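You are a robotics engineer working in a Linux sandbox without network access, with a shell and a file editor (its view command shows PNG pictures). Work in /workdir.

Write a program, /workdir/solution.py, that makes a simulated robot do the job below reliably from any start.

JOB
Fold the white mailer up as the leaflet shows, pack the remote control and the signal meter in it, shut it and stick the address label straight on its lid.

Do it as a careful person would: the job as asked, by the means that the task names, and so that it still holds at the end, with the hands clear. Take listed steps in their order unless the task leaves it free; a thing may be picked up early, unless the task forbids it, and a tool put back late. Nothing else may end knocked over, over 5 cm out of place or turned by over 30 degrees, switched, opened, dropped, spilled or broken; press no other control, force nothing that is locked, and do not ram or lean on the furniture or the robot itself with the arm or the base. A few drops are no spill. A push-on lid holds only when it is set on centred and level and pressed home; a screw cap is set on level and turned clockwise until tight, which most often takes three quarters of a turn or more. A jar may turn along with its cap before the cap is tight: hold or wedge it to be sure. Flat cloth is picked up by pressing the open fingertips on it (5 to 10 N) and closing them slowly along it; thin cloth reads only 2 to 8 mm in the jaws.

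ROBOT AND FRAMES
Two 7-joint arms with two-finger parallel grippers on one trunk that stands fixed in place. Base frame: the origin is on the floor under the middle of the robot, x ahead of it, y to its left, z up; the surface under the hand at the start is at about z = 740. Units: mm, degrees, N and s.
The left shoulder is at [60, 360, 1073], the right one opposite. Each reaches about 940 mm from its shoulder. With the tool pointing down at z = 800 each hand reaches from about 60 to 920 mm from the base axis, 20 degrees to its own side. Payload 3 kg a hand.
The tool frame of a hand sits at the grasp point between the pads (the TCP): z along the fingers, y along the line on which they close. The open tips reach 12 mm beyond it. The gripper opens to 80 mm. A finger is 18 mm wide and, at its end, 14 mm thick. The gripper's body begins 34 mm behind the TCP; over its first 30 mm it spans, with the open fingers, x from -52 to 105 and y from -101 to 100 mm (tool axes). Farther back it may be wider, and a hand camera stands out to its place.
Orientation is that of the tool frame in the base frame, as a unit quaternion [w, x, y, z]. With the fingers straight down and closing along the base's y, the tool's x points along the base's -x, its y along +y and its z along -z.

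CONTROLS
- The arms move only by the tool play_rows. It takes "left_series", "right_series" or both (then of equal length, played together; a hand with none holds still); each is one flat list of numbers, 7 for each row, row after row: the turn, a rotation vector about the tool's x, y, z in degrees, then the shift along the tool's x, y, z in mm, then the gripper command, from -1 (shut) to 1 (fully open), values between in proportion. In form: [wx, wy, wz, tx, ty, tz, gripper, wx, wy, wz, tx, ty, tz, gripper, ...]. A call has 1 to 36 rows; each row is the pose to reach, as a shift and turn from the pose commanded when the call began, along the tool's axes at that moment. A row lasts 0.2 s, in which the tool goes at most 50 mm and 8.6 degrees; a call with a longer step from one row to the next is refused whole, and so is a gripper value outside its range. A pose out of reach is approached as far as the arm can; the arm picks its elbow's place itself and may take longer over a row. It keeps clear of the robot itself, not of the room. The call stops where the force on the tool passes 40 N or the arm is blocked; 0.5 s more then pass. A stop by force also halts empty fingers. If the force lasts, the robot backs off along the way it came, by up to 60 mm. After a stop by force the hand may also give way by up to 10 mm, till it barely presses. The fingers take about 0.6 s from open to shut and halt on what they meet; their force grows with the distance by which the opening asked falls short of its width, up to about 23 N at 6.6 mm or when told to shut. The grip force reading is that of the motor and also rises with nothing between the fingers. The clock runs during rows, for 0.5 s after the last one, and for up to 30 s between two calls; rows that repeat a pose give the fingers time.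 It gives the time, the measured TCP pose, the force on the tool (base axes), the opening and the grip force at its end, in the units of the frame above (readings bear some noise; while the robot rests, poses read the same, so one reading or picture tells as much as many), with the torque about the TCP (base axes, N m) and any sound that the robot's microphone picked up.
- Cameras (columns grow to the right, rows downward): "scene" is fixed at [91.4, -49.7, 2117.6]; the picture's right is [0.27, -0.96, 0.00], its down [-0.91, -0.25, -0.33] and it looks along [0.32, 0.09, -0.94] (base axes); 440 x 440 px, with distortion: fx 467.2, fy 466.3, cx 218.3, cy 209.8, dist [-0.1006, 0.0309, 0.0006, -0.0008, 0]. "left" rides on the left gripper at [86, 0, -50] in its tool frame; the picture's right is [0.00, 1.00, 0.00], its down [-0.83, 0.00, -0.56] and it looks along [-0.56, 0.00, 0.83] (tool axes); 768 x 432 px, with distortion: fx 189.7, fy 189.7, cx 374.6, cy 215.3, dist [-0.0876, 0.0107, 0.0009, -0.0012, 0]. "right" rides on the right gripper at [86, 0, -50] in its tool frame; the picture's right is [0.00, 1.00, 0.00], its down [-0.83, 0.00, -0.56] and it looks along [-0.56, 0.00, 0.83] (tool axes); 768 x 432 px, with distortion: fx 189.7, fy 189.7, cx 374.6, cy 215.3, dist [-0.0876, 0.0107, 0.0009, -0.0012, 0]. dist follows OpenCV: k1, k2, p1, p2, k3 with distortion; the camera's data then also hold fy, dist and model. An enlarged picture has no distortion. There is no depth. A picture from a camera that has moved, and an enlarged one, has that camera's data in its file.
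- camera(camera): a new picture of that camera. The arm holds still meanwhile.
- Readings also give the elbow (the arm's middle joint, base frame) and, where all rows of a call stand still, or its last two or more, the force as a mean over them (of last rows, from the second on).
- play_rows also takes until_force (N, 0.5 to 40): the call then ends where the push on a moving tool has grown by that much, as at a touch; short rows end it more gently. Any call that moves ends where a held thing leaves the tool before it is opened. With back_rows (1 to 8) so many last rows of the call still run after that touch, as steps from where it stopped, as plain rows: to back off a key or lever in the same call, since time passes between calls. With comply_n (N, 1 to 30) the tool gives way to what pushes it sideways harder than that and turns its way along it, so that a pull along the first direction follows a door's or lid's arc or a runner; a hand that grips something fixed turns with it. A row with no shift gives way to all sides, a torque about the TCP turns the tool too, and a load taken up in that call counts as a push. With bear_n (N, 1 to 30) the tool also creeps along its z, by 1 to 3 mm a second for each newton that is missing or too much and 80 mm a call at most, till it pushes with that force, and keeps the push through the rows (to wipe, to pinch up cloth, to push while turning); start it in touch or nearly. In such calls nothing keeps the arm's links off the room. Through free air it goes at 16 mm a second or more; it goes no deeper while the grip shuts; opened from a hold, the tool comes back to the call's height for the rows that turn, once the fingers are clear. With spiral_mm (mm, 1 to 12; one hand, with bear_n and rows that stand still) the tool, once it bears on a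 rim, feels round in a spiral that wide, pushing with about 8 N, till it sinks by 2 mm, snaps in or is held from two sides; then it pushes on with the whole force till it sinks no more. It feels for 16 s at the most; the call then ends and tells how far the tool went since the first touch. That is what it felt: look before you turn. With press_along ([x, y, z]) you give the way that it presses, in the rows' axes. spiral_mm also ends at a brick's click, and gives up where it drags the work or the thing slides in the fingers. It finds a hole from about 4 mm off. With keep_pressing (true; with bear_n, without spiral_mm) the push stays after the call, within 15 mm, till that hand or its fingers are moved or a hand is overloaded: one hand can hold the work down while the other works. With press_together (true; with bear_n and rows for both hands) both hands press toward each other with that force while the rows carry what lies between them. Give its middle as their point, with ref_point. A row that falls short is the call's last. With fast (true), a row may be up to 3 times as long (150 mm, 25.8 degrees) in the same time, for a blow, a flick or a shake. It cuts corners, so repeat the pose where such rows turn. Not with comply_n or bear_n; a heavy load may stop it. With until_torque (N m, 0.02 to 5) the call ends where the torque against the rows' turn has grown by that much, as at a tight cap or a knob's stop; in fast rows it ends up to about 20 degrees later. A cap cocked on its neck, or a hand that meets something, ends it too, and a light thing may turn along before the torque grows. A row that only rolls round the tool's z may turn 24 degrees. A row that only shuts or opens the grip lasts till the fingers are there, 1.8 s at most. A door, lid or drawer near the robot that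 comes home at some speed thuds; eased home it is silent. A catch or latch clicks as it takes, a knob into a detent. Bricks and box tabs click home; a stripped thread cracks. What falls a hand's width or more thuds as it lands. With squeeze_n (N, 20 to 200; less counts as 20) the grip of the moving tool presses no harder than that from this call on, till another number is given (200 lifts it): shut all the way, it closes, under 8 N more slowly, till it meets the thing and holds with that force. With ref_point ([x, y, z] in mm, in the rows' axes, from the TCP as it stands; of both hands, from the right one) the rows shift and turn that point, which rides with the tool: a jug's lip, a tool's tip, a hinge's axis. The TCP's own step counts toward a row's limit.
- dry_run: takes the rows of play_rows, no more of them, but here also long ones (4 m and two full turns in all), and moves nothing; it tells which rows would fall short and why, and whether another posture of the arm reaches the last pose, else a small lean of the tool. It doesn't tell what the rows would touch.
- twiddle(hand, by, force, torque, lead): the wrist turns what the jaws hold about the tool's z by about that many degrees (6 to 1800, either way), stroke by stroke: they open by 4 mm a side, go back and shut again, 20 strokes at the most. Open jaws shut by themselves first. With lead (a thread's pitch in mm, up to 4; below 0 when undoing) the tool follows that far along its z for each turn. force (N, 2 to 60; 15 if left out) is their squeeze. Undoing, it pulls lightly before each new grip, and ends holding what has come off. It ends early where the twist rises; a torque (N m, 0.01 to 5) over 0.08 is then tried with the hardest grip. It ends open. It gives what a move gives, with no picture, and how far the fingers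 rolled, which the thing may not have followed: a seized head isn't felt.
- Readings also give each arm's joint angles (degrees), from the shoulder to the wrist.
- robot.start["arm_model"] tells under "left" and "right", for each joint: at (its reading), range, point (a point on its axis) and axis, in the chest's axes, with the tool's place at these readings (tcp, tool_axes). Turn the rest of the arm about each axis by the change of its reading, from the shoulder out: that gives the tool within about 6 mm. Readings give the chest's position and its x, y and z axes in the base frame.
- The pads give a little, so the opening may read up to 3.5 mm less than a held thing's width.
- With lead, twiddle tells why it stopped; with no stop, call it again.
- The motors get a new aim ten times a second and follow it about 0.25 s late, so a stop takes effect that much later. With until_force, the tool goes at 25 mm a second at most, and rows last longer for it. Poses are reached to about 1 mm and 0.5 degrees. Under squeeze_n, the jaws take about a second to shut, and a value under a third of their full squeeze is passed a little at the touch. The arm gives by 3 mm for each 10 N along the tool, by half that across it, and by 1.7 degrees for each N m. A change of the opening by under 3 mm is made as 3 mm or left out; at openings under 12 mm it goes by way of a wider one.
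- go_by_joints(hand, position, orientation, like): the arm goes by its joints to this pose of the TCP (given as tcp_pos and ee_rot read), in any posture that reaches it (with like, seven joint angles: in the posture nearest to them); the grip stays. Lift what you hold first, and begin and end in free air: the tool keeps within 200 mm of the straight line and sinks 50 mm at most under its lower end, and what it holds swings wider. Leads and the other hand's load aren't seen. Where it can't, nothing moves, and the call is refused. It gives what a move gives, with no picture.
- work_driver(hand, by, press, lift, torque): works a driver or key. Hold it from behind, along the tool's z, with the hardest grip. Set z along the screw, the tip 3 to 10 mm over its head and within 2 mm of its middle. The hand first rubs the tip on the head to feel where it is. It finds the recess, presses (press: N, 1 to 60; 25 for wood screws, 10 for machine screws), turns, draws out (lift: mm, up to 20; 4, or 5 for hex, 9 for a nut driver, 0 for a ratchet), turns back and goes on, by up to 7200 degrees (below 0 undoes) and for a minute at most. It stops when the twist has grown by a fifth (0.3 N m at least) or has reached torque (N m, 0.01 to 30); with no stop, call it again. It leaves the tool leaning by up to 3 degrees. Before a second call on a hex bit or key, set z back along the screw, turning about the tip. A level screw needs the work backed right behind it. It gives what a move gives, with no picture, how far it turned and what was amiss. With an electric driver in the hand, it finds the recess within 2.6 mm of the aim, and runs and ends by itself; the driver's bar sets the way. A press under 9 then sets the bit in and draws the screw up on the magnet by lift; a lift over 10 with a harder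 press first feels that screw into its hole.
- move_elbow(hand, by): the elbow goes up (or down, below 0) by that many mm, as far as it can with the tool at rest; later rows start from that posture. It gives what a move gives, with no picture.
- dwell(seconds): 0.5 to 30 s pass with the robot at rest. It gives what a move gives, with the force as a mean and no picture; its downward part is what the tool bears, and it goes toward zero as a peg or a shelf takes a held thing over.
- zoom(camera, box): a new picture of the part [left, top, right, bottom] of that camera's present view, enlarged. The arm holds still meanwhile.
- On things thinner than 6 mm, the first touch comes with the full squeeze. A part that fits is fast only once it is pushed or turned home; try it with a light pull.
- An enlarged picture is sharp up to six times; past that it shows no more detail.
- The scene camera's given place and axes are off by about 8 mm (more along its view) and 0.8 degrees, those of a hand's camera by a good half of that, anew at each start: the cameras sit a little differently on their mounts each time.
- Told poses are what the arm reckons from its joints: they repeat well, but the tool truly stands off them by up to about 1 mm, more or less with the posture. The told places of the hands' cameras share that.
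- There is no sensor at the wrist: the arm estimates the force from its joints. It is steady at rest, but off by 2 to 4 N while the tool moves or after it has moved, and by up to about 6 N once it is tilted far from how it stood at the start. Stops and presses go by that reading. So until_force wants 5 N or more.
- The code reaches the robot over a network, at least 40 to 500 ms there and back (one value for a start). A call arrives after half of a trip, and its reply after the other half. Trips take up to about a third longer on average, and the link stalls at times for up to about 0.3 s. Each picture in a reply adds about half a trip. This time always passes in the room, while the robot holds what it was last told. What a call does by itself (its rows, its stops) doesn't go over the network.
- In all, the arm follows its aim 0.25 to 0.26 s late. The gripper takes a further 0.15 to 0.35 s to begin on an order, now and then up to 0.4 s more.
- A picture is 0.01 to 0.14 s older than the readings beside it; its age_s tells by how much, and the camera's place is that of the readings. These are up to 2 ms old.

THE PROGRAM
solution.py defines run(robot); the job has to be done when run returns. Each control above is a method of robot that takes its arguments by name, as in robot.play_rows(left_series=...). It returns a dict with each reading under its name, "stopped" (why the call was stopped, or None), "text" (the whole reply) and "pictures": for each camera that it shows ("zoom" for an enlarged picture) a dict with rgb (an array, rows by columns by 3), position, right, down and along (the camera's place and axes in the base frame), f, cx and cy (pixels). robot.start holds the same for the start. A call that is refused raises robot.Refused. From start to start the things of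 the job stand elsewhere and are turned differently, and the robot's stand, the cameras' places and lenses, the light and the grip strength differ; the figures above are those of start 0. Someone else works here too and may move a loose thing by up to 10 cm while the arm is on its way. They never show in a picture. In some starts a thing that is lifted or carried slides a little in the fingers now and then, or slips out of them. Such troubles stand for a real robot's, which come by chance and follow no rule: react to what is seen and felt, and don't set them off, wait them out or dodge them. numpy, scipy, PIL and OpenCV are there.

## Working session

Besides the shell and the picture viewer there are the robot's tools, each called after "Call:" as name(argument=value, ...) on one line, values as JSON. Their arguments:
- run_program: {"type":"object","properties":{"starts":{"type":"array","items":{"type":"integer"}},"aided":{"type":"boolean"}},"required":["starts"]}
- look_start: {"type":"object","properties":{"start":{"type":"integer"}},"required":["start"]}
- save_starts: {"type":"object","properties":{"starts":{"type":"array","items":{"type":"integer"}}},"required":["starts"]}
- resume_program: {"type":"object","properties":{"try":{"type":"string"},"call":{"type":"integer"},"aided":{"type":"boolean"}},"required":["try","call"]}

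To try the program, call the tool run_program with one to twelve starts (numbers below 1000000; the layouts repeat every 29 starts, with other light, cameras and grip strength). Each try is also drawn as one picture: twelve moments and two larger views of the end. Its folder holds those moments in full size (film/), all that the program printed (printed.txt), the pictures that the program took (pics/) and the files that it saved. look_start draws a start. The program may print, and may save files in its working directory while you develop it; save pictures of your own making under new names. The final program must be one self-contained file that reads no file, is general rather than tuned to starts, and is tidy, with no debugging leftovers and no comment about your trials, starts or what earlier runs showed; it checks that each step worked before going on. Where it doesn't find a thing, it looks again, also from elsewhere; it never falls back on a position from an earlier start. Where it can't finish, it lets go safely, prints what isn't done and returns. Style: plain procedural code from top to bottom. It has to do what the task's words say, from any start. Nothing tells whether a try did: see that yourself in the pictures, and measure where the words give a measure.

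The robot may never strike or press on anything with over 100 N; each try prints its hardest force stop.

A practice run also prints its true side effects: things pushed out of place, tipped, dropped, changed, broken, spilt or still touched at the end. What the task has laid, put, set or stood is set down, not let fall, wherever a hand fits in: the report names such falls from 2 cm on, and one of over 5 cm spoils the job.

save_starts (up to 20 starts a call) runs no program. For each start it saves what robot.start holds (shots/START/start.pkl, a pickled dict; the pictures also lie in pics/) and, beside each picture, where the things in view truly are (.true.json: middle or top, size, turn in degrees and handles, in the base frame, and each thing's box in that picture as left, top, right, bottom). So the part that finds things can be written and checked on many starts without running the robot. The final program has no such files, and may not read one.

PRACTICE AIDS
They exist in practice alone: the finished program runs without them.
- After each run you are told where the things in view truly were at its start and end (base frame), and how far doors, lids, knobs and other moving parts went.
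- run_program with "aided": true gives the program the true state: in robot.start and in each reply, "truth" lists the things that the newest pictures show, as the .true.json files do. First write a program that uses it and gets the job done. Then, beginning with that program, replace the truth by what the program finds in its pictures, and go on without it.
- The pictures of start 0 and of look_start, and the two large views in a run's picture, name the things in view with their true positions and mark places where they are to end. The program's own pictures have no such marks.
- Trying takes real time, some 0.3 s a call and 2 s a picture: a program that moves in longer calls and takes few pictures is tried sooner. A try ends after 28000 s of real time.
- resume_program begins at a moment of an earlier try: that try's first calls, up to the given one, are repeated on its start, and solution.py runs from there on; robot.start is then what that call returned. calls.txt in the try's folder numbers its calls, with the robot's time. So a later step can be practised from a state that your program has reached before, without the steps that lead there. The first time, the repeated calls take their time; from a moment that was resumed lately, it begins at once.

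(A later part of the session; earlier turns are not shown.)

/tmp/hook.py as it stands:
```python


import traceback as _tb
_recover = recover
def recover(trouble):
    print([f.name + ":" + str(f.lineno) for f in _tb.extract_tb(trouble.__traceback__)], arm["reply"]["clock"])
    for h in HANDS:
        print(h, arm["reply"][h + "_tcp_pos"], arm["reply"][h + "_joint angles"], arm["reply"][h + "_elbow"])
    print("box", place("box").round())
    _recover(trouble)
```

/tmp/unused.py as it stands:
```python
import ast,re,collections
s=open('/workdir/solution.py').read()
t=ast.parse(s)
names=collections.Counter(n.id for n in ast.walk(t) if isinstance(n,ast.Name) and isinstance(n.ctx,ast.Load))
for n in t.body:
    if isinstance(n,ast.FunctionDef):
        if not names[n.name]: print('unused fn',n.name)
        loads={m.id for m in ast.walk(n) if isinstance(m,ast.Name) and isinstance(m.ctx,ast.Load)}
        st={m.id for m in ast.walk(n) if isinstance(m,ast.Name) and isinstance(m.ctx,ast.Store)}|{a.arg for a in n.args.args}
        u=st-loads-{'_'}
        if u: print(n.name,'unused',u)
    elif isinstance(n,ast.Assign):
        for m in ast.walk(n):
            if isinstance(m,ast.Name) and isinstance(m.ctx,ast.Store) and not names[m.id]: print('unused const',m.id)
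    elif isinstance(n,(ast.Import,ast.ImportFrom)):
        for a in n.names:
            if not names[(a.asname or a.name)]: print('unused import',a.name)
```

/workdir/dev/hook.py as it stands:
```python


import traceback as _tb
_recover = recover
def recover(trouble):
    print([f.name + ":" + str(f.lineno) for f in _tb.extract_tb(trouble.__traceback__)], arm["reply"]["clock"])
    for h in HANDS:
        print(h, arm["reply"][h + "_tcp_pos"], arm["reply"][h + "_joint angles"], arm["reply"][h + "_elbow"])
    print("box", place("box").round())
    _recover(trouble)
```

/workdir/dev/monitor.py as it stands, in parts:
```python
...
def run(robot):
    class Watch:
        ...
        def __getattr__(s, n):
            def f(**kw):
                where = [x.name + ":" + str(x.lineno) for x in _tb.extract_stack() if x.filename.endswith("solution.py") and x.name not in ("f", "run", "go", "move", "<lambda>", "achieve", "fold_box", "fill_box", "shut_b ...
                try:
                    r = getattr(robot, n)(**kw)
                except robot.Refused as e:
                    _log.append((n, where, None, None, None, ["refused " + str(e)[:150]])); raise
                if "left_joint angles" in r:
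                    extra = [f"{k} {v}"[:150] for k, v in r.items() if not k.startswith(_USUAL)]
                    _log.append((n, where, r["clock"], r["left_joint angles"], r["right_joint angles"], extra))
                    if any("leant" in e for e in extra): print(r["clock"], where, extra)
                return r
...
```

Call:
run_program(starts=[273,244,215], aided=true)

```text
start 273: the program ran to its end; ended at 174 s after 95 calls; force stops 0; side effects: none; picture: runs/149_start273/film.png
truly, at the start (base frame, mm): white mailer middle [474.0, 94.0, 741.0], turned 128.0 degrees; remote control middle [476.0, 346.0, 748.0], turned 66.0 degrees; white mailer inside top [471.0, 91.0, 743.0], turned 128.0 degrees; signal meter middle [656.0, 240.0, 748.0], turned 19.0 degrees; address label middle [574.0, -310.0, 815.0], turned -95.0 degrees; white mailer right front ear middle [466.0, 233.0, 741.0], turned to -0.0 degrees (shut 90.0, open 0.0); white mailer left inner wall middle [591.0, -57.0, 741.0], turned to -0.0 degrees (shut 90.0, open 0.0); white mailer left wall top middle [571.0, -32.0, 741.0], turned to -0.0 degrees (shut 90.0, open 0.0); white mailer left back ear middle [481.0, -46.0, 741.0], turned to 0.0 degrees (shut 90.0, open 0.0); white mailer right wall top middle [377.0, 219.0, 741.0], turned to -0.0 degrees (shut 90.0, open 0.0); white mailer right inner wall middle [357.0, 244.0, 741.0], turned to 0.0 degrees (shut 90.0, open 0.0); white mailer left outer wall middle [551.0, -6.0, 741.0], turned to -0.0 degrees (shut 90.0, open 0.0); white mailer right outer wall middle [397.0, 193.0, 741.0], turned to -0.0 degrees (shut 90.0, open 0.0); label feeder middle [615.0, -314.0, 777.0], turned -95.0 degrees;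 white mailer front wall middle [538.0, 143.0, 741.0], turned to 0.0 degrees (shut 90.0, open 0.0); white mailer left lid wing middle [412.0, -89.0, 741.0], turned to 0.0 degrees (shut 90.0, open 0.0)
truly, at the end (base frame, mm): white mailer middle [409.0, 48.0, 742.0], turned -93.0 degrees; remote control middle [477.0, 393.0, 748.0], turned 20.0 degrees; white mailer inside top [413.0, 47.0, 743.0], turned -93.0 degrees; signal meter middle [656.0, 240.0, 748.0], turned 19.0 degrees; address label middle [574.0, -310.0, 815.0], turned -95.0 degrees; white mailer left back ear middle [495.0, 158.0, 742.0], turned to 0.0 degrees (shut 90.0, open 0.0); white mailer right back ear middle [482.0, -71.0, 742.0], turned to 0.1 degrees (shut 90.0, open 0.0); white mailer right lid wing middle [563.0, -67.0, 742.0], turned to 0.1 degrees (shut 90.0, open 0.0); white mailer left lid wing middle [575.0, 145.0, 742.0], turned to 0.0 degrees (shut 90.0, open 0.0); white mailer left wall top middle [418.0, 206.0, 742.0], turned to 0.0 degrees (shut 90.0, open 0.0); white mailer left outer wall middle [416.0, 173.0, 742.0], turned to 0.3 degrees (shut 90.0, open 0.0); white mailer left inner wall middle [420.0, 238.0, 742.0], turned to -0.0 degrees (shut 90.0, open 0.0); white mailer right outer wall middle [402.0, -78.0, 742.0], turned to 0.0 degrees (shut 90.0, open 0.0); white mailer right wall top middle [400.0, -110.0, 742.0], turned to 0.0 degrees (shut 90.0, open 0.0); white mailer right inner wall middle [398.0, -142.0, 742.0], turned to -0.0 degrees (shut 90.0, open 0.0); white mailer back wall middle [490.0, 43.0, 742.0], turned to -0.0 degrees (shut 90.0, open 0.0)
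truly, parts that move: white mailer right front ear turns from 90 (shut) to 0 (open) degrees: -0 at the start, -0 to 0.8 on the way, 0.8 at the end; white mailer left inner wall turns from 90 (shut) to 0 (open) degrees: -0 at the start, -0 to -0 on the way, -0 at the end; white mailer left wall top turns from 90 (shut) to 0 (open) degrees: -0 at the start, -0 to -0 on the way, 0 at the end; white mailer left back ear turns from 90 (shut) to 0 (open) degrees: 0 at the start, 0 to 0 on the way, 0 at the end; white mailer right wall top turns from 90 (shut) to 0 (open) degrees: -0 at the start, -0 to -0 on the way, 0 at the end; white mailer right inner wall turns from 90 (shut) to 0 (open) degrees: 0 at the start, 0 to 0 on the way, -0 at the end; white mailer left outer wall turns from 90 (shut) to 0 (open) degrees: -0 at the start, -0 to 0.3 on the way, 0.3 at the end; white mailer right outer wall turns from 90 (shut) to 0 (open) degrees: -0 at the start, -0 to 0.2 on the way, 0 at the end
edge 294.0 leaflet [768.   8. -92.]
felt {'right': (219, -79, 0.4), 'left': (139, 265, 0.4)} box [473.  93. 128.]
felt {'right': (-22, 33, -2.2), 'left': (319, 95, 0.4)} box [ 443.   64. -195.]
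felt {'right': (-14, -16, -1.8), 'left': (280, 159, 0.4)} box [ 427.   71. -174.]
ready [409.  47. -93.] 174.3
The mailer is folded, packed, shut and labelled.

start 244: the program ran to its end; ended at 213 s after 112 calls; force stops 0; side effects: none; picture: runs/149_start244/film.png
truly, at the start (base frame, mm): white mailer middle [474.0, 94.0, 741.0], turned 128.0 degrees; remote control middle [475.0, 346.0, 748.0], turned 66.0 degrees; white mailer inside top [471.0, 91.0, 743.0], turned 128.0 degrees; signal meter middle [656.0, 240.0, 748.0], turned 19.0 degrees; address label middle [575.0, -309.0, 815.0], turned -95.0 degrees; white mailer right front ear middle [466.0, 233.0, 741.0], turned to -0.0 degrees (shut 90.0, open 0.0); label feeder middle [615.0, -313.0, 777.0], turned -95.0 degrees; white mailer right wall top middle [377.0, 219.0, 741.0], turned to -0.0 degrees (shut 90.0, open 0.0); white mailer right outer wall middle [397.0, 193.0, 741.0], turned to -0.0 degrees (shut 90.0, open 0.0); white mailer right inner wall middle [357.0, 244.0, 741.0], turned to 0.0 degrees (shut 90.0, open 0.0); white mailer front wall middle [538.0, 143.0, 741.0], turned to 0.0 degrees (shut 90.0, open 0.0); white mailer right back ear middle [340.0, 136.0, 741.0], turned to 0.0 degrees (shut 90.0, open 0.0); white mailer left inner wall middle [591.0, -57.0, 741.0], turned to -0.0 degrees (shut 90.0, open 0.0); white mailer left wall top middle [571.0, -31.0, 741.0], turned to -0.0 degrees (shut 90.0, open 0.0); white mailer back wall middle [410.0, 44.0, 741.0], turned to -0.0 degrees (shut 90.0, open 0.0); leaflet middle [866.0, 11.0, 873.0], turned -92.0 degrees
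truly, at the end (base frame, mm): white mailer middle [405.0, 48.0, 742.0], turned -92.0 degrees; remote control middle [478.0, 392.0, 748.0], turned 20.0 degrees; white mailer inside top [409.0, 48.0, 743.0], turned -92.0 degrees; signal meter middle [656.0, 240.0, 748.0], turned 19.0 degrees; address label middle [575.0, -309.0, 815.0], turned -95.0 degrees; white mailer left back ear middle [489.0, 160.0, 742.0], turned to 0.1 degrees (shut 90.0, open 0.0); white mailer right back ear middle [482.0, -69.0, 742.0], turned to 0.2 degrees (shut 90.0, open 0.0); white mailer right lid wing middle [563.0, -63.0, 742.0], turned to 0.0 degrees (shut 90.0, open 0.0); white mailer left lid wing middle [569.0, 149.0, 742.0], turned to 0.0 degrees (shut 90.0, open 0.0); white mailer left outer wall middle [409.0, 173.0, 742.0], turned to 0.1 degrees (shut 90.0, open 0.0); white mailer left wall top middle [410.0, 206.0, 742.0], turned to 0.0 degrees (shut 90.0, open 0.0); white mailer right outer wall middle [402.0, -77.0, 742.0], turned to 0.0 degrees (shut 90.0, open 0.0); white mailer right wall top middle [401.0, -110.0, 742.0], turned to 0.0 degrees (shut 90.0, open 0.0); white mailer left inner wall middle [411.0, 238.0, 742.0], turned to 0.0 degrees (shut 90.0, open 0.0); white mailer right inner wall middle [400.0, -142.0, 742.0], turned to -0.0 degrees (shut 90.0, open 0.0); white mailer back wall middle [487.0, 46.0, 742.0], turned to -0.0 degrees (shut 90.0, open 0.0)
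truly, parts that move: white mailer right front ear turns from 90 (shut) to 0 (open) degrees: -0 at the start, -0 to 1.2 on the way, 1.2 at the end; white mailer right wall top turns from 90 (shut) to 0 (open) degrees: -0 at the start, -0 to -0 on the way, 0 at the end; white mailer right outer wall turns from 90 (shut) to 0 (open) degrees: -0 at the start, -0 to 0.1 on the way, 0 at the end; white mailer right inner wall turns from 90 (shut) to 0 (open) degrees: 0 at the start, 0 to 0 on the way, -0 at the end; white mailer front wall turns from 90 (shut) to 0 (open) degrees: 0 at the start, -0.1 to 0 on the way, -0 at the end; white mailer right back ear turns from 90 (shut) to 0 (open) degrees: 0 at the start, 0 to 0.4 on the way, 0.2 at the end; white mailer left inner wall turns from 90 (shut) to 0 (open) degrees: -0 at the start, -0 to -0 on the way, 0 at the end; white mailer left wall top turns from 90 (shut) to 0 (open) degrees: -0 at the start, -0 to -0 on the way, 0 at the end
edge 290.0 leaflet [768.   8. -92.]
felt {'right': (223, -79, 0.4), 'left': (143, 265, 0.2)} box [473.  93. 128.]
felt {'right': (3, 33, 0.4), 'left': (345, 94, 0.2)} box [ 464.   64. -195.]
felt {'right': (6, -17, 0.3), 'left': (296, 167, 0.1)} box [ 442.   75. -172.]
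felt {'right': (122, -121, 0.5), 'left': (109, 230, 0.2)} box [ 406.   54. -112.]
ready [405.  48. -92.] 212.3
The mailer is folded, packed, shut and labelled.

start 215: the program ran to its end; ended at 214 s after 95 calls; force stops 0; side effects: none; picture: runs/149_start215/film.png
truly, at the start (base frame, mm): white mailer middle [474.0, 94.0, 741.0], turned 128.0 degrees; remote control middle [475.0, 346.0, 748.0], turned 66.0 degrees; white mailer inside top [471.0, 91.0, 743.0], turned 128.0 degrees; signal meter middle [656.0, 240.0, 748.0], turned 19.0 degrees; address label middle [575.0, -309.0, 815.0], turned -95.0 degrees; label feeder middle [615.0, -313.0, 777.0], turned -95.0 degrees; white mailer right front ear middle [466.0, 233.0, 741.0], turned to -0.0 degrees (shut 90.0, open 0.0); white mailer right inner wall middle [357.0, 244.0, 741.0], turned to 0.0 degrees (shut 90.0, open 0.0); white mailer right wall top middle [377.0, 219.0, 741.0], turned to -0.0 degrees (shut 90.0, open 0.0); white mailer left inner wall middle [591.0, -57.0, 741.0], turned to -0.0 degrees (shut 90.0, open 0.0); white mailer right outer wall middle [397.0, 193.0, 741.0], turned to -0.0 degrees (shut 90.0, open 0.0); white mailer left wall top middle [571.0, -31.0, 741.0], turned to -0.0 degrees (shut 90.0, open 0.0); white mailer left outer wall middle [551.0, -5.0, 741.0], turned to -0.0 degrees (shut 90.0, open 0.0); white mailer left back ear middle [481.0, -46.0, 741.0], turned to 0.0 degrees (shut 90.0, open 0.0); white mailer front wall middle [538.0, 143.0, 741.0], turned to 0.0 degrees (shut 90.0, open 0.0); white mailer right back ear middle [340.0, 136.0, 741.0], turned to 0.0 degrees (shut 90.0, open 0.0)
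truly, at the end (base frame, mm): white mailer middle [404.0, 32.0, 742.0], turned -94.0 degrees; remote control middle [478.0, 392.0, 748.0], turned 20.0 degrees; white mailer inside top [408.0, 32.0, 743.0], turned -94.0 degrees; signal meter middle [656.0, 240.0, 748.0], turned 19.0 degrees; address label middle [575.0, -309.0, 815.0], turned -95.0 degrees; white mailer left back ear middle [492.0, 141.0, 742.0], turned to 0.0 degrees (shut 90.0, open 0.0); white mailer right back ear middle [476.0, -88.0, 742.0], turned to 1.3 degrees (shut 90.0, open 0.0); white mailer right lid wing middle [558.0, -85.0, 742.0], turned to 0.0 degrees (shut 90.0, open 0.0); white mailer left lid wing middle [572.0, 127.0, 742.0], turned to 0.0 degrees (shut 90.0, open 0.0); white mailer left wall top middle [415.0, 190.0, 742.0], turned to 0.0 degrees (shut 90.0, open 0.0); white mailer left outer wall middle [413.0, 157.0, 742.0], turned to 0.3 degrees (shut 90.0, open 0.0); white mailer left inner wall middle [417.0, 222.0, 742.0], turned to 0.0 degrees (shut 90.0, open 0.0); white mailer right outer wall middle [396.0, -93.0, 742.0], turned to -0.0 degrees (shut 90.0, open 0.0); white mailer right wall top middle [394.0, -126.0, 742.0], turned to 0.0 degrees (shut 90.0, open 0.0); white mailer lid middle [565.0, 21.0, 742.0], turned to 0.0 degrees (shut 90.0, open 0.0); white mailer back wall middle [485.0, 27.0, 742.0], turned to -0.0 degrees (shut 90.0, open 0.0)
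truly, parts that move: white mailer right front ear turns from 90 (shut) to 0 (open) degrees: -0 at the start, -0 to 0.5 on the way, 0.5 at the end; white mailer right inner wall turns from 90 (shut) to 0 (open) degrees: 0 at the start, 0 to 0 on the way, -0 at the end; white mailer right wall top turns from 90 (shut) to 0 (open) degrees: -0 at the start, -0 to -0 on the way, 0 at the end; white mailer left inner wall turns from 90 (shut) to 0 (open) degrees: -0 at the start, -0 to -0 on the way, 0 at the end; white mailer right outer wall turns from 90 (shut) to 0 (open) degrees: -0 at the start, -0 to 0.1 on the way, -0 at the end; white mailer left wall top turns from 90 (shut) to 0 (open) degrees: -0 at the start, -0 to -0 on the way, 0 at the end; white mailer left outer wall turns from 90 (shut) to 0 (open) degrees: -0 at the start, -0 to 0.5 on the way, 0.3 at the end; white mailer left back ear turns from 90 (shut) to 0 (open) degrees: 0 at the start, 0 to 0 on the way, 0 at the end
edge 294.0 leaflet [772.  16. -92.]
felt {'right': (219, -78, -0.2), 'left': (140, 266, 0.8)} box [474.  94. 128.]
felt {'right': (-20, 35, -1.9), 'left': (321, 94, 1.0)} box [ 445.   65. -195.]
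felt {'right': (-11, -21, -1.8), 'left': (278, 164, 1.0)} box [ 428.   71. -172.]
ready [405.  32. -94.] 212.9
The mailer is folded, packed, shut and labelled.
```

```bash
cd /workdir && python - <<'EOF'
s=open('dev/monitor.py').read()
s=s.replace('''                    if any("leant"''','''                    if r["stopped"] and "limit" in r["stopped"]: print("STOP", r["clock"], where, r["stopped"][11:32])
                    if any("leant"''')
open('dev/monitor.py','w').write(s)
EOF
python mk.py final && python /tmp/unused.py; awk 'length>120' solution.py; cp solution.py /tmp/final_150.py; cp -r src /tmp/src_150; cat dev/hook.py dev/monitor.py >> solution.py; python -c "import ast;ast.parse(open('solution.py').read())"
```

```text
(no output)
```

Call:
run_program(starts=[281,282,283,284,285,286,287,288,289,302])

```text
start 281: the program ran to its end; ended at 1190 s after 577 calls; force stops 0; side effects: none; picture: runs/150_start281/film.png
truly, at the start (base frame, mm): white mailer middle [468.0, 93.0, 741.0], turned 58.0 degrees; remote control middle [536.0, 320.0, 748.0], turned -159.0 degrees; white mailer inside top [464.0, 95.0, 743.0], turned 58.0 degrees; signal meter middle [608.0, 451.0, 748.0], turned 25.0 degrees; address label middle [558.0, -246.0, 815.0], turned -54.0 degrees; label feeder middle [591.0, -222.0, 777.0], turned -54.0 degrees; white mailer left front ear middle [473.0, -46.0, 741.0], turned to -0.0 degrees (shut 90.0, open 0.0); white mailer left wall top middle [383.0, -40.0, 741.0], turned to -0.0 degrees (shut 90.0, open 0.0); white mailer left outer wall middle [400.0, -13.0, 741.0], turned to -0.0 degrees (shut 90.0, open 0.0); white mailer left inner wall middle [366.0, -67.0, 741.0], turned to -0.0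 degrees (shut 90.0, open 0.0); white mailer right lid wing middle [389.0, 269.0, 741.0], turned to 0.0 degrees (shut 90.0, open 0.0); white mailer front wall middle [536.0, 50.0, 741.0], turned to 0.0 degrees (shut 90.0, open 0.0); white mailer right back ear middle [462.0, 233.0, 741.0], turned to 0.0 degrees (shut 90.0, open 0.0); white mailer right inner wall middle [570.0, 254.0, 741.0], turned to -0.0 degrees (shut 90.0, open 0.0); white mailer right wall top middle [553.0, 227.0, 741.0], turned to -0.0 degrees (shut 90.0, open 0.0); white mailer right outer wall middle [535.0, 199.0, 741.0], turned to -0.0 degrees (shut 90.0, open 0.0)
truly, at the end (base frame, mm): signal meter middle [423.0, 101.0, 767.0], turned 180.0 degrees; address label middle [444.0, 95.0, 800.0], turned 0.0 degrees; white mailer lid middle [423.0, 99.0, 798.0], turned to 91.5 degrees (shut 90.0, open 0.0); white mailer back wall middle [423.0, 149.0, 771.0], turned to 91.1 degrees (shut 90.0, open 0.0); white mailer front wall middle [423.0, 47.0, 771.0], turned to 89.3 degrees (shut 90.0, open 0.0); white mailer right wall top middle [516.0, 99.0, 800.0], turned to 93.7 degrees (shut 90.0, open 0.0); white mailer tuck flap middle [423.0, 50.0, 770.0], turned to 88.0 degrees (shut 90.0, open 0.0); white mailer right lid wing middle [508.0, 100.0, 777.0], turned to 90.1 degrees (shut 90.0, open 0.0); white mailer right inner wall middle [512.0, 99.0, 771.0], turned to 85.6 degrees (shut 90.0, open 0.0); white mailer left wall top middle [331.0, 99.0, 800.0], turned to 93.8 degrees (shut 90.0, open 0.0); white mailer right outer wall middle [519.0, 99.0, 771.0], turned to 89.5 degrees (shut 90.0, open 0.0); white mailer left front ear middle [331.0, 69.0, 770.0], turned to 89.4 degrees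 (shut 90.0, open 0.0); white mailer left lid wing middle [339.0, 100.0, 777.0], turned to 90.2 degrees (shut 90.0, open 0.0); white mailer left inner wall middle [334.0, 99.0, 771.0], turned to 85.5 degrees (shut 90.0, open 0.0); white mailer left outer wall middle [327.0, 99.0, 771.0], turned to 89.5 degrees (shut 90.0, open 0.0); label feeder middle [591.0, -222.0, 777.0], turned -54.0 degrees
truly, parts that move: white mailer left front ear turns from 90 (shut) to 0 (open) degrees: -0 at the start, -36.6 to 143.6 on the way, 89.4 at the end; white mailer left wall top turns from 90 (shut) to 0 (open) degrees: -0 at the start, -0.4 to 98.7 on the way, 93.8 at the end; white mailer left outer wall turns from 90 (shut) to 0 (open) degrees: -0 at the start, -1.2 to 90.4 on the way, 89.5 at the end; white mailer left inner wall turns from 90 (shut) to 0 (open) degrees: -0 at the start, -0 to 109.9 on the way, 85.5 at the end; white mailer right lid wing turns from 90 (shut) to 0 (open) degrees: 0 at the start, 0 to 152.4 on the way, 90.1 at the end; white mailer front wall turns from 90 (shut) to 0 (open) degrees: 0 at the start, 0 to 150.8 on the way, 89.3 at the end; white mailer right back ear turns from 90 (shut) to 0 (open) degrees: 0 at the start, -51.5 to 147 on the way, 89.5 at the end; white mailer right inner wall turns from 90 (shut) to 0 (open) degrees: -0 at the start, -0 to 111.3 on the way, 85.6 at the end
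The mailer is folded, packed, shut and labelled.

start 282: the program ran to its end; ended at 1172 s after 535 calls; force stops 0; side effects: none; picture: runs/150_start282/film.png
truly, at the start (base frame, mm): white mailer middle [556.0, 108.0, 741.0], turned 166.0 degrees; remote control middle [488.0, 390.0, 748.0], turned -57.0 degrees; white mailer inside top [555.0, 104.0, 743.0], turned 166.0 degrees; signal meter middle [770.0, 355.0, 748.0], turned 7.0 degrees; address label middle [523.0, -337.0, 815.0], turned -114.0 degrees; white mailer right lid wing middle [414.0, -22.0, 741.0], turned to 0.0 degrees (shut 90.0, open 0.0); white mailer right front ear middle [463.0, 213.0, 741.0], turned to -0.0 degrees (shut 90.0, open 0.0); white mailer right back ear middle [425.0, 58.0, 741.0], turned to 0.0 degrees (shut 90.0, open 0.0); white mailer lid middle [517.0, -48.0, 741.0], turned to -0.0 degrees (shut 90.0, open 0.0); white mailer tuck flap middle [499.0, -121.0, 741.0], turned to -0.0 degrees (shut 90.0, open 0.0); white mailer front wall middle [575.0, 186.0, 741.0], turned to 0.0 degrees (shut 90.0, open 0.0); white mailer back wall middle [536.0, 29.0, 741.0], turned to -0.0 degrees (shut 90.0, open 0.0); white mailer right outer wall middle [434.0, 138.0, 741.0], turned to -0.0 degrees (shut 90.0, open 0.0); white mailer right wall top middle [402.0, 146.0, 741.0], turned to -0.0 degrees (shut 90.0, open 0.0); white mailer right inner wall middle [371.0, 154.0, 741.0], turned to -0.0 degrees (shut 90.0, open 0.0); white mailer left lid wing middle [620.0, -74.0, 741.0], turned to 0.0 degrees (shut 90.0, open 0.0)
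truly, at the end (base frame, mm): signal meter middle [473.0, 15.0, 767.0], turned 179.0 degrees; address label middle [494.0, 9.0, 800.0], turned -1.0 degrees; white mailer lid middle [471.0, 10.0, 798.0], turned to 91.5 degrees (shut 90.0, open 0.0); white mailer back wall middle [471.0, 60.0, 771.0], turned to 91.1 degrees (shut 90.0, open 0.0); white mailer right wall top middle [564.0, 9.0, 800.0], turned to 92.6 degrees (shut 90.0, open 0.0); white mailer front wall middle [471.0, -43.0, 771.0], turned to 89.3 degrees (shut 90.0, open 0.0); white mailer tuck flap middle [471.0, -40.0, 770.0], turned to 88.1 degrees (shut 90.0, open 0.0); white mailer right lid wing middle [556.0, 10.0, 777.0], turned to 89.5 degrees (shut 90.0, open 0.0); white mailer right inner wall middle [560.0, 9.0, 772.0], turned to 86.7 degrees (shut 90.0, open 0.0); white mailer right outer wall middle [567.0, 9.0, 771.0], turned to 89.5 degrees (shut 90.0, open 0.0); white mailer left wall top middle [378.0, 10.0, 800.0], turned to 93.6 degrees (shut 90.0, open 0.0); white mailer left front ear middle [378.0, -20.0, 770.0], turned to 89.4 degrees (shut 90.0, open 0.0); white mailer left lid wing middle [387.0, 11.0, 777.0], turned to 90.4 degrees (shut 90.0, open 0.0); white mailer left inner wall middle [382.0, 10.0, 771.0], turned to 85.7 degrees (shut 90.0, open 0.0); white mailer left outer wall middle [375.0, 10.0, 771.0], turned to 89.5 degrees (shut 90.0, open 0.0); label feeder middle [561.0, -354.0, 777.0], turned -114.0 degrees
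truly, parts that move: white mailer right lid wing turns from 90 (shut) to 0 (open) degrees: 0 at the start, 0 to 151.3 on the way, 89.5 at the end; white mailer right front ear turns from 90 (shut) to 0 (open) degrees: -0 at the start, -29.8 to 144.1 on the way, 89.4 at the end; white mailer right back ear turns from 90 (shut) to 0 (open) degrees: 0 at the start, -41.3 to 148 on the way, 89.5 at the end; white mailer lid turns from 90 (shut) to 0 (open) degrees: -0 at the start, -140 to 91.5 on the way, 91.5 at the end; white mailer tuck flap turns from 90 (shut) to 0 (open) degrees: -0 at the start, -0 to 113.2 on the way, 88.1 at the end; white mailer front wall turns from 90 (shut) to 0 (open) degrees: 0 at the start, 0 to 149.1 on the way, 89.3 at the end; white mailer back wall turns from 90 (shut) to 0 (open) degrees: -0 at the start, -0 to 150.1 on the way, 91.1 at the end; white mailer right outer wall turns from 90 (shut) to 0 (open) degrees: -0 at the start, -0.2 to 90.5 on the way, 89.5 at the end
The mailer is folded, packed, shut and labelled.

start 283: the program ran to its end; ended at 1370 s after 719 calls; force stops 3, the hardest at 40 N; side effects: none; picture: runs/150_start283/film.png
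truly, at the start (base frame, mm): white mailer middle [451.0, -65.0, 741.0], turned -82.0 degrees; remote control middle [557.0, 352.0, 748.0], turned -95.0 degrees; white mailer inside top [455.0, -64.0, 743.0], turned -82.0 degrees; signal meter middle [555.0, 186.0, 748.0], turned -90.0 degrees; address label middle [482.0, -362.0, 815.0], turned -114.0 degrees; label feeder middle [519.0, -379.0, 777.0], turned -114.0 degrees; white mailer right inner wall middle [477.0, -253.0, 741.0], turned to 0.0 degrees (shut 90.0, open 0.0); white mailer right wall top middle [472.0, -222.0, 741.0], turned to 0.0 degrees (shut 90.0, open 0.0); white mailer right back ear middle [545.0, -168.0, 741.0], turned to 0.0 degrees (shut 90.0, open 0.0); white mailer left inner wall middle [426.0, 124.0, 741.0], turned to -0.0 degrees (shut 90.0, open 0.0); white mailer right outer wall middle [468.0, -189.0, 741.0], turned to -0.0 degrees (shut 90.0, open 0.0); white mailer left wall top middle [430.0, 92.0, 741.0], turned to -0.0 degrees (shut 90.0, open 0.0); white mailer right lid wing middle [625.0, -148.0, 741.0], turned to 0.0 degrees (shut 90.0, open 0.0); white mailer left back ear middle [515.0, 60.0, 741.0], turned to 0.0 degrees (shut 90.0, open 0.0); white mailer left lid wing middle [596.0, 62.0, 741.0], turned to 0.0 degrees (shut 90.0, open 0.0); white mailer left outer wall middle [435.0, 60.0, 741.0], turned to -0.0 degrees (shut 90.0, open 0.0)
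truly, at the end (base frame, mm): signal meter middle [457.0, -1.0, 767.0], turned 0.0 degrees; address label middle [476.0, -7.0, 800.0], turned -1.0 degrees; white mailer lid middle [455.0, -5.0, 798.0], turned to 91.5 degrees (shut 90.0, open 0.0); white mailer back wall middle [455.0, 45.0, 771.0], turned to 91.1 degrees (shut 90.0, open 0.0); white mailer front wall middle [454.0, -58.0, 771.0], turned to 89.3 degrees (shut 90.0, open 0.0); white mailer right wall top middle [547.0, -7.0, 800.0], turned to 92.7 degrees (shut 90.0, open 0.0); white mailer tuck flap middle [454.0, -55.0, 770.0], turned to 88.1 degrees (shut 90.0, open 0.0); white mailer right lid wing middle [539.0, -6.0, 777.0], turned to 89.8 degrees (shut 90.0, open 0.0); white mailer right inner wall middle [543.0, -7.0, 772.0], turned to 86.6 degrees (shut 90.0, open 0.0); white mailer left wall top middle [362.0, -4.0, 800.0], turned to 93.8 degrees (shut 90.0, open 0.0); white mailer right outer wall middle [551.0, -8.0, 771.0], turned to 89.5 degrees (shut 90.0, open 0.0); white mailer left lid wing middle [370.0, -3.0, 777.0], turned to 89.8 degrees (shut 90.0, open 0.0); white mailer left front ear middle [361.0, -34.0, 770.0], turned to 89.4 degrees (shut 90.0, open 0.0); white mailer left inner wall middle [366.0, -4.0, 771.0], turned to 85.5 degrees (shut 90.0, open 0.0); white mailer left outer wall middle [358.0, -4.0, 771.0], turned to 89.5 degrees (shut 90.0, open 0.0); label feeder middle [519.0, -379.0, 777.0], turned -114.0 degrees
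truly, parts that move: white mailer right inner wall turns from 90 (shut) to 0 (open) degrees: 0 at the start, 0 to 111.7 on the way, 86.6 at the end; white mailer right wall top turns from 90 (shut) to 0 (open) degrees: 0 at the start, -0.4 to 92.9 on the way, 92.7 at the end; white mailer right back ear turns from 90 (shut) to 0 (open) degrees: 0 at the start, -46.2 to 147.8 on the way, 89.5 at the end; white mailer left inner wall turns from 90 (shut) to 0 (open) degrees: -0 at the start, -0 to 110.2 on the way, 85.5 at the end; white mailer right outer wall turns from 90 (shut) to 0 (open) degrees: -0 at the start, -0.8 to 90.5 on the way, 89.5 at the end; white mailer left wall top turns from 90 (shut) to 0 (open) degrees: -0 at the start, -0.4 to 98.2 on the way, 93.8 at the end; white mailer right lid wing turns from 90 (shut) to 0 (open) degrees: 0 at the start, 0 to 151.8 on the way, 89.8 at the end; white mailer left back ear turns from 90 (shut) to 0 (open) degrees: 0 at the start, -46.2 to 147.6 on the way, 89.5 at the end
39'] 89.0
left [339.8, 2.1, 796.9] [6.1, 26.5, 38.2, 153.5, -2.2, -9.8, -47.1] [252.1, 288.2, 1327.0]
right [468.1, -35.8, 757.7] [-6.9, 40.5, 34.5, 136.0, -22.6, 1.8, -49.5] [321.1, -344.0, 1269.1]
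box [438. -16. -88.]
Trouble: a flap slipped off the finger
STOP 273.7 ['crease_tuck:1282', 'pry_up:1236', 'edge_on:205'] row 1 (left hand): th
['achieve:1936', 'crease_tuck:1282', 'pry_up:1236', 'edge_on:205', 'move:168'] 273.7
left [439.1, 36.2, 757.6] [-2.3, 37.2, 33.7, 141.3, -8.4, -2.8, -57.9] [307.0, 324.1, 1282.8]
right [623.3, -7.1, 755.0] [24.4, 45.8, 7.2, 103.6, 36.5, 23.8, -93.8] [314.1, -234.0, 1235.1]
box [349.  15. -90.]
Trouble: a move was stopped: stopped in row 1 (left hand): the force on the tool passed its limit at 40 N (the readings are from after the stop); the commanded pose is now the measured one
STOP 772.7 ['roll_side:1404', 'curl_side:1375', 'pry_up:1236', 'edge_on:205'] row 1 (left hand): th
['achieve:1936', '<lambda>:1962', 'roll_side:1404', 'curl_side:1375', 'pry_up:1236', 'edge_on:205', 'move:168'] 772.7
left [413.3, 273.5, 752.6] [7.2, 20.2, 1.6, 158.1, -21.1, 1.9, 29.8] [245.1, 334.0, 1341.1]
right [388.6, -31.3, 789.7] [0.3, 27.7, 33.9, 148.4, -22.3, -1.1, -37.1] [266.9, -313.0, 1321.0]
box [442.  40. -90.]
Trouble: a move was stopped: stopped in row 1 (left hand): the force on the tool passed its limit at 40 N (the readings are from after the stop); the commanded pose is now the measured one
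['achieve:1936', '<lambda>:1962', 'roll_side:1404', 'curl_side:1375', 'pry_up:1239'] 817.8
left [413.2, 245.6, 794.5] [3.7, 11.3, 11.1, 159.6, -12.1, 9.6, 26.2] [200.0, 335.1, 1366.9]
right [388.6, -30.9, 790.0] [0.8, 27.4, 33.7, 148.3, -21.6, -1.0, -37.6] [266.1, -310.8, 1321.9]
box [442.  38. -90.]
Trouble: a flap slipped off the finger
['achieve:1936', '<lambda>:1962', 'roll_side:1404', 'curl_side:1375', 'pry_up:1239'] 887.8
left [424.1, 206.2, 794.4] [12.4, 13.3, 8.3, 155.6, -8.7, 11.4, 29.2] [205.9, 316.0, 1361.8]
right [400.6, -68.9, 789.9] [-7.6, 26.8, 37.3, 151.2, -16.5, -1.0, -48.0] [266.2, -337.1, 1326.0]
box [454.  -0. -90.]
Trouble: a flap slipped off the finger
['achieve:1936', '<lambda>:1970', 'pack:1612', 'carry:1529'] 1007.5
left [558.4, 350.4, 860.5] [-0.5, 13.0, 1.5, 137.9, -0.5, 29.1, -94.0] [211.0, 358.9, 1362.0]
right [509.8, -340.1, 999.5] [9.7, -3.1, -7.2, 130.9, 0.3, 67.2, 2.4] [126.0, -359.1, 1392.9]
box [453.  -1. -90.]
Trouble: the remote slipped out of the fingers
The mailer is folded, packed, shut and labelled.

start 284: the program ran to its end; ended at 1236 s after 617 calls; force stops 0; side effects: none; picture: runs/150_start284/film.png
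truly, at the start (base frame, mm): white mailer middle [449.0, 100.0, 741.0], turned 42.0 degrees; remote control middle [455.0, 452.0, 748.0], turned 10.0 degrees; white mailer inside top [447.0, 103.0, 743.0], turned 42.0 degrees; signal meter middle [573.0, 334.0, 748.0], turned 104.0 degrees; address label middle [389.0, -262.0, 815.0], turned -61.0 degrees; white mailer right lid wing middle [421.0, 291.0, 741.0], turned to 0.0 degrees (shut 90.0, open 0.0); white mailer right back ear middle [482.0, 236.0, 741.0], turned to 0.0 degrees (shut 90.0, open 0.0); white mailer tuck flap middle [292.0, 276.0, 741.0], turned to -0.0 degrees (shut 90.0, open 0.0); white mailer lid middle [342.0, 220.0, 741.0], turned to -0.0 degrees (shut 90.0, open 0.0); white mailer left front ear middle [417.0, -36.0, 741.0], turned to -0.0 degrees (shut 90.0, open 0.0); white mailer left outer wall middle [356.0, 17.0, 741.0], turned to -0.0 degrees (shut 90.0, open 0.0); white mailer left wall top middle [331.0, -5.0, 741.0], turned to -0.0 degrees (shut 90.0, open 0.0); white mailer left inner wall middle [307.0, -26.0, 741.0], turned to -0.0 degrees (shut 90.0, open 0.0); label feeder middle [425.0, -242.0, 777.0], turned -61.0 degrees; white mailer back wall middle [395.0, 161.0, 741.0], turned to -0.0 degrees (shut 90.0, open 0.0); white mailer front wall middle [503.0, 40.0, 741.0], turned to 0.0 degrees (shut 90.0, open 0.0)
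truly, at the end (base frame, mm): signal meter middle [475.0, 115.0, 767.0], turned 179.0 degrees; address label middle [492.0, 112.0, 800.0], turned 1.0 degrees; white mailer lid middle [470.0, 113.0, 798.0], turned to 91.5 degrees (shut 90.0, open 0.0); white mailer back wall middle [470.0, 163.0, 771.0], turned to 91.1 degrees (shut 90.0, open 0.0); white mailer right wall top middle [563.0, 114.0, 800.0], turned to 91.3 degrees (shut 90.0, open 0.0); white mailer front wall middle [471.0, 61.0, 771.0], turned to 89.3 degrees (shut 90.0, open 0.0); white mailer tuck flap middle [471.0, 64.0, 770.0], turned to 88.1 degrees (shut 90.0, open 0.0); white mailer right lid wing middle [555.0, 115.0, 777.0], turned to 89.7 degrees (shut 90.0, open 0.0); white mailer right inner wall middle [559.0, 114.0, 772.0], turned to 88.0 degrees (shut 90.0, open 0.0); white mailer right outer wall middle [566.0, 114.0, 771.0], turned to 89.5 degrees (shut 90.0, open 0.0); white mailer left wall top middle [378.0, 111.0, 800.0], turned to 93.7 degrees (shut 90.0, open 0.0); white mailer left front ear middle [378.0, 82.0, 770.0], turned to 89.4 degrees (shut 90.0, open 0.0); white mailer left lid wing middle [386.0, 112.0, 777.0], turned to 90.2 degrees (shut 90.0, open 0.0); white mailer left inner wall middle [381.0, 111.0, 771.0], turned to 85.5 degrees (shut 90.0, open 0.0); white mailer left outer wall middle [374.0, 111.0, 771.0], turned to 89.5 degrees (shut 90.0, open 0.0); label feeder middle [424.0, -242.0, 777.0], turned -61.0 degrees
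truly, parts that move: white mailer right lid wing turns from 90 (shut) to 0 (open) degrees: 0 at the start, 0 to 151.8 on the way, 89.7 at the end; white mailer right back ear turns from 90 (shut) to 0 (open) degrees: 0 at the start, -38.4 to 147.9 on the way, 89.5 at the end; white mailer tuck flap turns from 90 (shut) to 0 (open) degrees: -0 at the start, -0 to 113.6 on the way, 88.1 at the end; white mailer lid turns from 90 (shut) to 0 (open) degrees: -0 at the start, -139.2 to 91.5 on the way, 91.5 at the end; white mailer left front ear turns from 90 (shut) to 0 (open) degrees: -0 at the start, -31.9 to 143.3 on the way, 89.4 at the end; white mailer left outer wall turns from 90 (shut) to 0 (open) degrees: -0 at the start, -2.5 to 90.5 on the way, 89.5 at the end; white mailer left wall top turns from 90 (shut) to 0 (open) degrees: -0 at the start, -0.4 to 98.9 on the way, 93.7 at the end; white mailer left inner wall turns from 90 (shut) to 0 (open) degrees: -0 at the start, -0 to 104.8 on the way, 85.5 at the end
The mailer is folded, packed, shut and labelled.

start 285: the program ran to its end; ended at 1131 s after 540 calls; force stops 0; side effects: none; picture: runs/150_start285/film.png
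truly, at the start (base frame, mm): white mailer middle [571.0, 155.0, 741.0], turned 136.0 degrees; remote control middle [555.0, 496.0, 748.0], turned 103.0 degrees; white mailer inside top [569.0, 152.0, 743.0], turned 136.0 degrees; signal meter middle [739.0, 428.0, 748.0], turned -125.0 degrees; address label middle [533.0, -290.0, 815.0], turned -53.0 degrees; white mailer left lid wing middle [535.0, -34.0, 741.0], turned to 0.0 degrees (shut 90.0, open 0.0); white mailer tuck flap middle [406.0, -13.0, 741.0], turned to -0.0 degrees (shut 90.0, open 0.0); white mailer lid middle [459.0, 41.0, 741.0], turned to -0.0 degrees (shut 90.0, open 0.0); white mailer right inner wall middle [436.0, 288.0, 741.0], turned to -0.0 degrees (shut 90.0, open 0.0); white mailer right wall top middle [458.0, 266.0, 741.0], turned to -0.0 degrees (shut 90.0, open 0.0); white mailer left back ear middle [598.0, 18.0, 741.0], turned to 0.0 degrees (shut 90.0, open 0.0); label feeder middle [565.0, -266.0, 777.0], turned -53.0 degrees; white mailer back wall middle [515.0, 97.0, 741.0], turned to -0.0 degrees (shut 90.0, open 0.0); white mailer right outer wall middle [482.0, 243.0, 741.0], turned to -0.0 degrees (shut 90.0, open 0.0); white mailer right front ear middle [545.0, 292.0, 741.0], turned to -0.0 degrees (shut 90.0, open 0.0); white mailer right back ear middle [434.0, 179.0, 741.0], turned to 0.0 degrees (shut 90.0, open 0.0)
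truly, at the end (base frame, mm): signal meter middle [469.0, 99.0, 767.0], turned -2.0 degrees; address label middle [493.0, 94.0, 800.0], turned -1.0 degrees; white mailer lid middle [470.0, 96.0, 798.0], turned to 91.5 degrees (shut 90.0, open 0.0); white mailer back wall middle [471.0, 146.0, 771.0], turned to 91.1 degrees (shut 90.0, open 0.0); white mailer front wall middle [470.0, 43.0, 771.0], turned to 89.3 degrees (shut 90.0, open 0.0); white mailer right wall top middle [563.0, 94.0, 800.0], turned to 92.0 degrees (shut 90.0, open 0.0); white mailer tuck flap middle [470.0, 46.0, 770.0], turned to 88.1 degrees (shut 90.0, open 0.0); white mailer right lid wing middle [555.0, 95.0, 777.0], turned to 90.5 degrees (shut 90.0, open 0.0); white mailer right inner wall middle [559.0, 94.0, 772.0], turned to 87.3 degrees (shut 90.0, open 0.0); white mailer left wall top middle [378.0, 97.0, 800.0], turned to 93.4 degrees (shut 90.0, open 0.0); white mailer right outer wall middle [566.0, 94.0, 771.0], turned to 89.5 degrees (shut 90.0, open 0.0); white mailer left front ear middle [377.0, 67.0, 770.0], turned to 89.4 degrees (shut 90.0, open 0.0); white mailer left lid wing middle [386.0, 98.0, 777.0], turned to 89.6 degrees (shut 90.0, open 0.0); white mailer left inner wall middle [382.0, 96.0, 771.0], turned to 85.9 degrees (shut 90.0, open 0.0); white mailer left outer wall middle [374.0, 97.0, 771.0], turned to 89.5 degrees (shut 90.0, open 0.0); label feeder middle [565.0, -266.0, 777.0], turned -53.0 degrees
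truly, parts that move: white mailer left lid wing turns from 90 (shut) to 0 (open) degrees: 0 at the start, 0 to 152.3 on the way, 89.6 at the end; white mailer tuck flap turns from 90 (shut) to 0 (open) degrees: -0 at the start, -0 to 113.9 on the way, 88.1 at the end; white mailer lid turns from 90 (shut) to 0 (open) degrees: -0 at the start, -140 to 91.5 on the way, 91.5 at the end; white mailer right inner wall turns from 90 (shut) to 0 (open) degrees: -0 at the start, -0 to 111.4 on the way, 87.3 at the end; white mailer right wall top turns from 90 (shut) to 0 (open) degrees: -0 at the start, -0.4 to 92.2 on the way, 92 at the end; white mailer left back ear turns from 90 (shut) to 0 (open) degrees: 0 at the start, -49 to 147.3 on the way, 89.5 at the end; white mailer back wall turns from 90 (shut) to 0 (open) degrees: -0 at the start, -0 to 152.3 on the way, 91.1 at the end; white mailer right outer wall turns from 90 (shut) to 0 (open) degrees: -0 at the start, -0.8 to 90.5 on the way, 89.5 at the end
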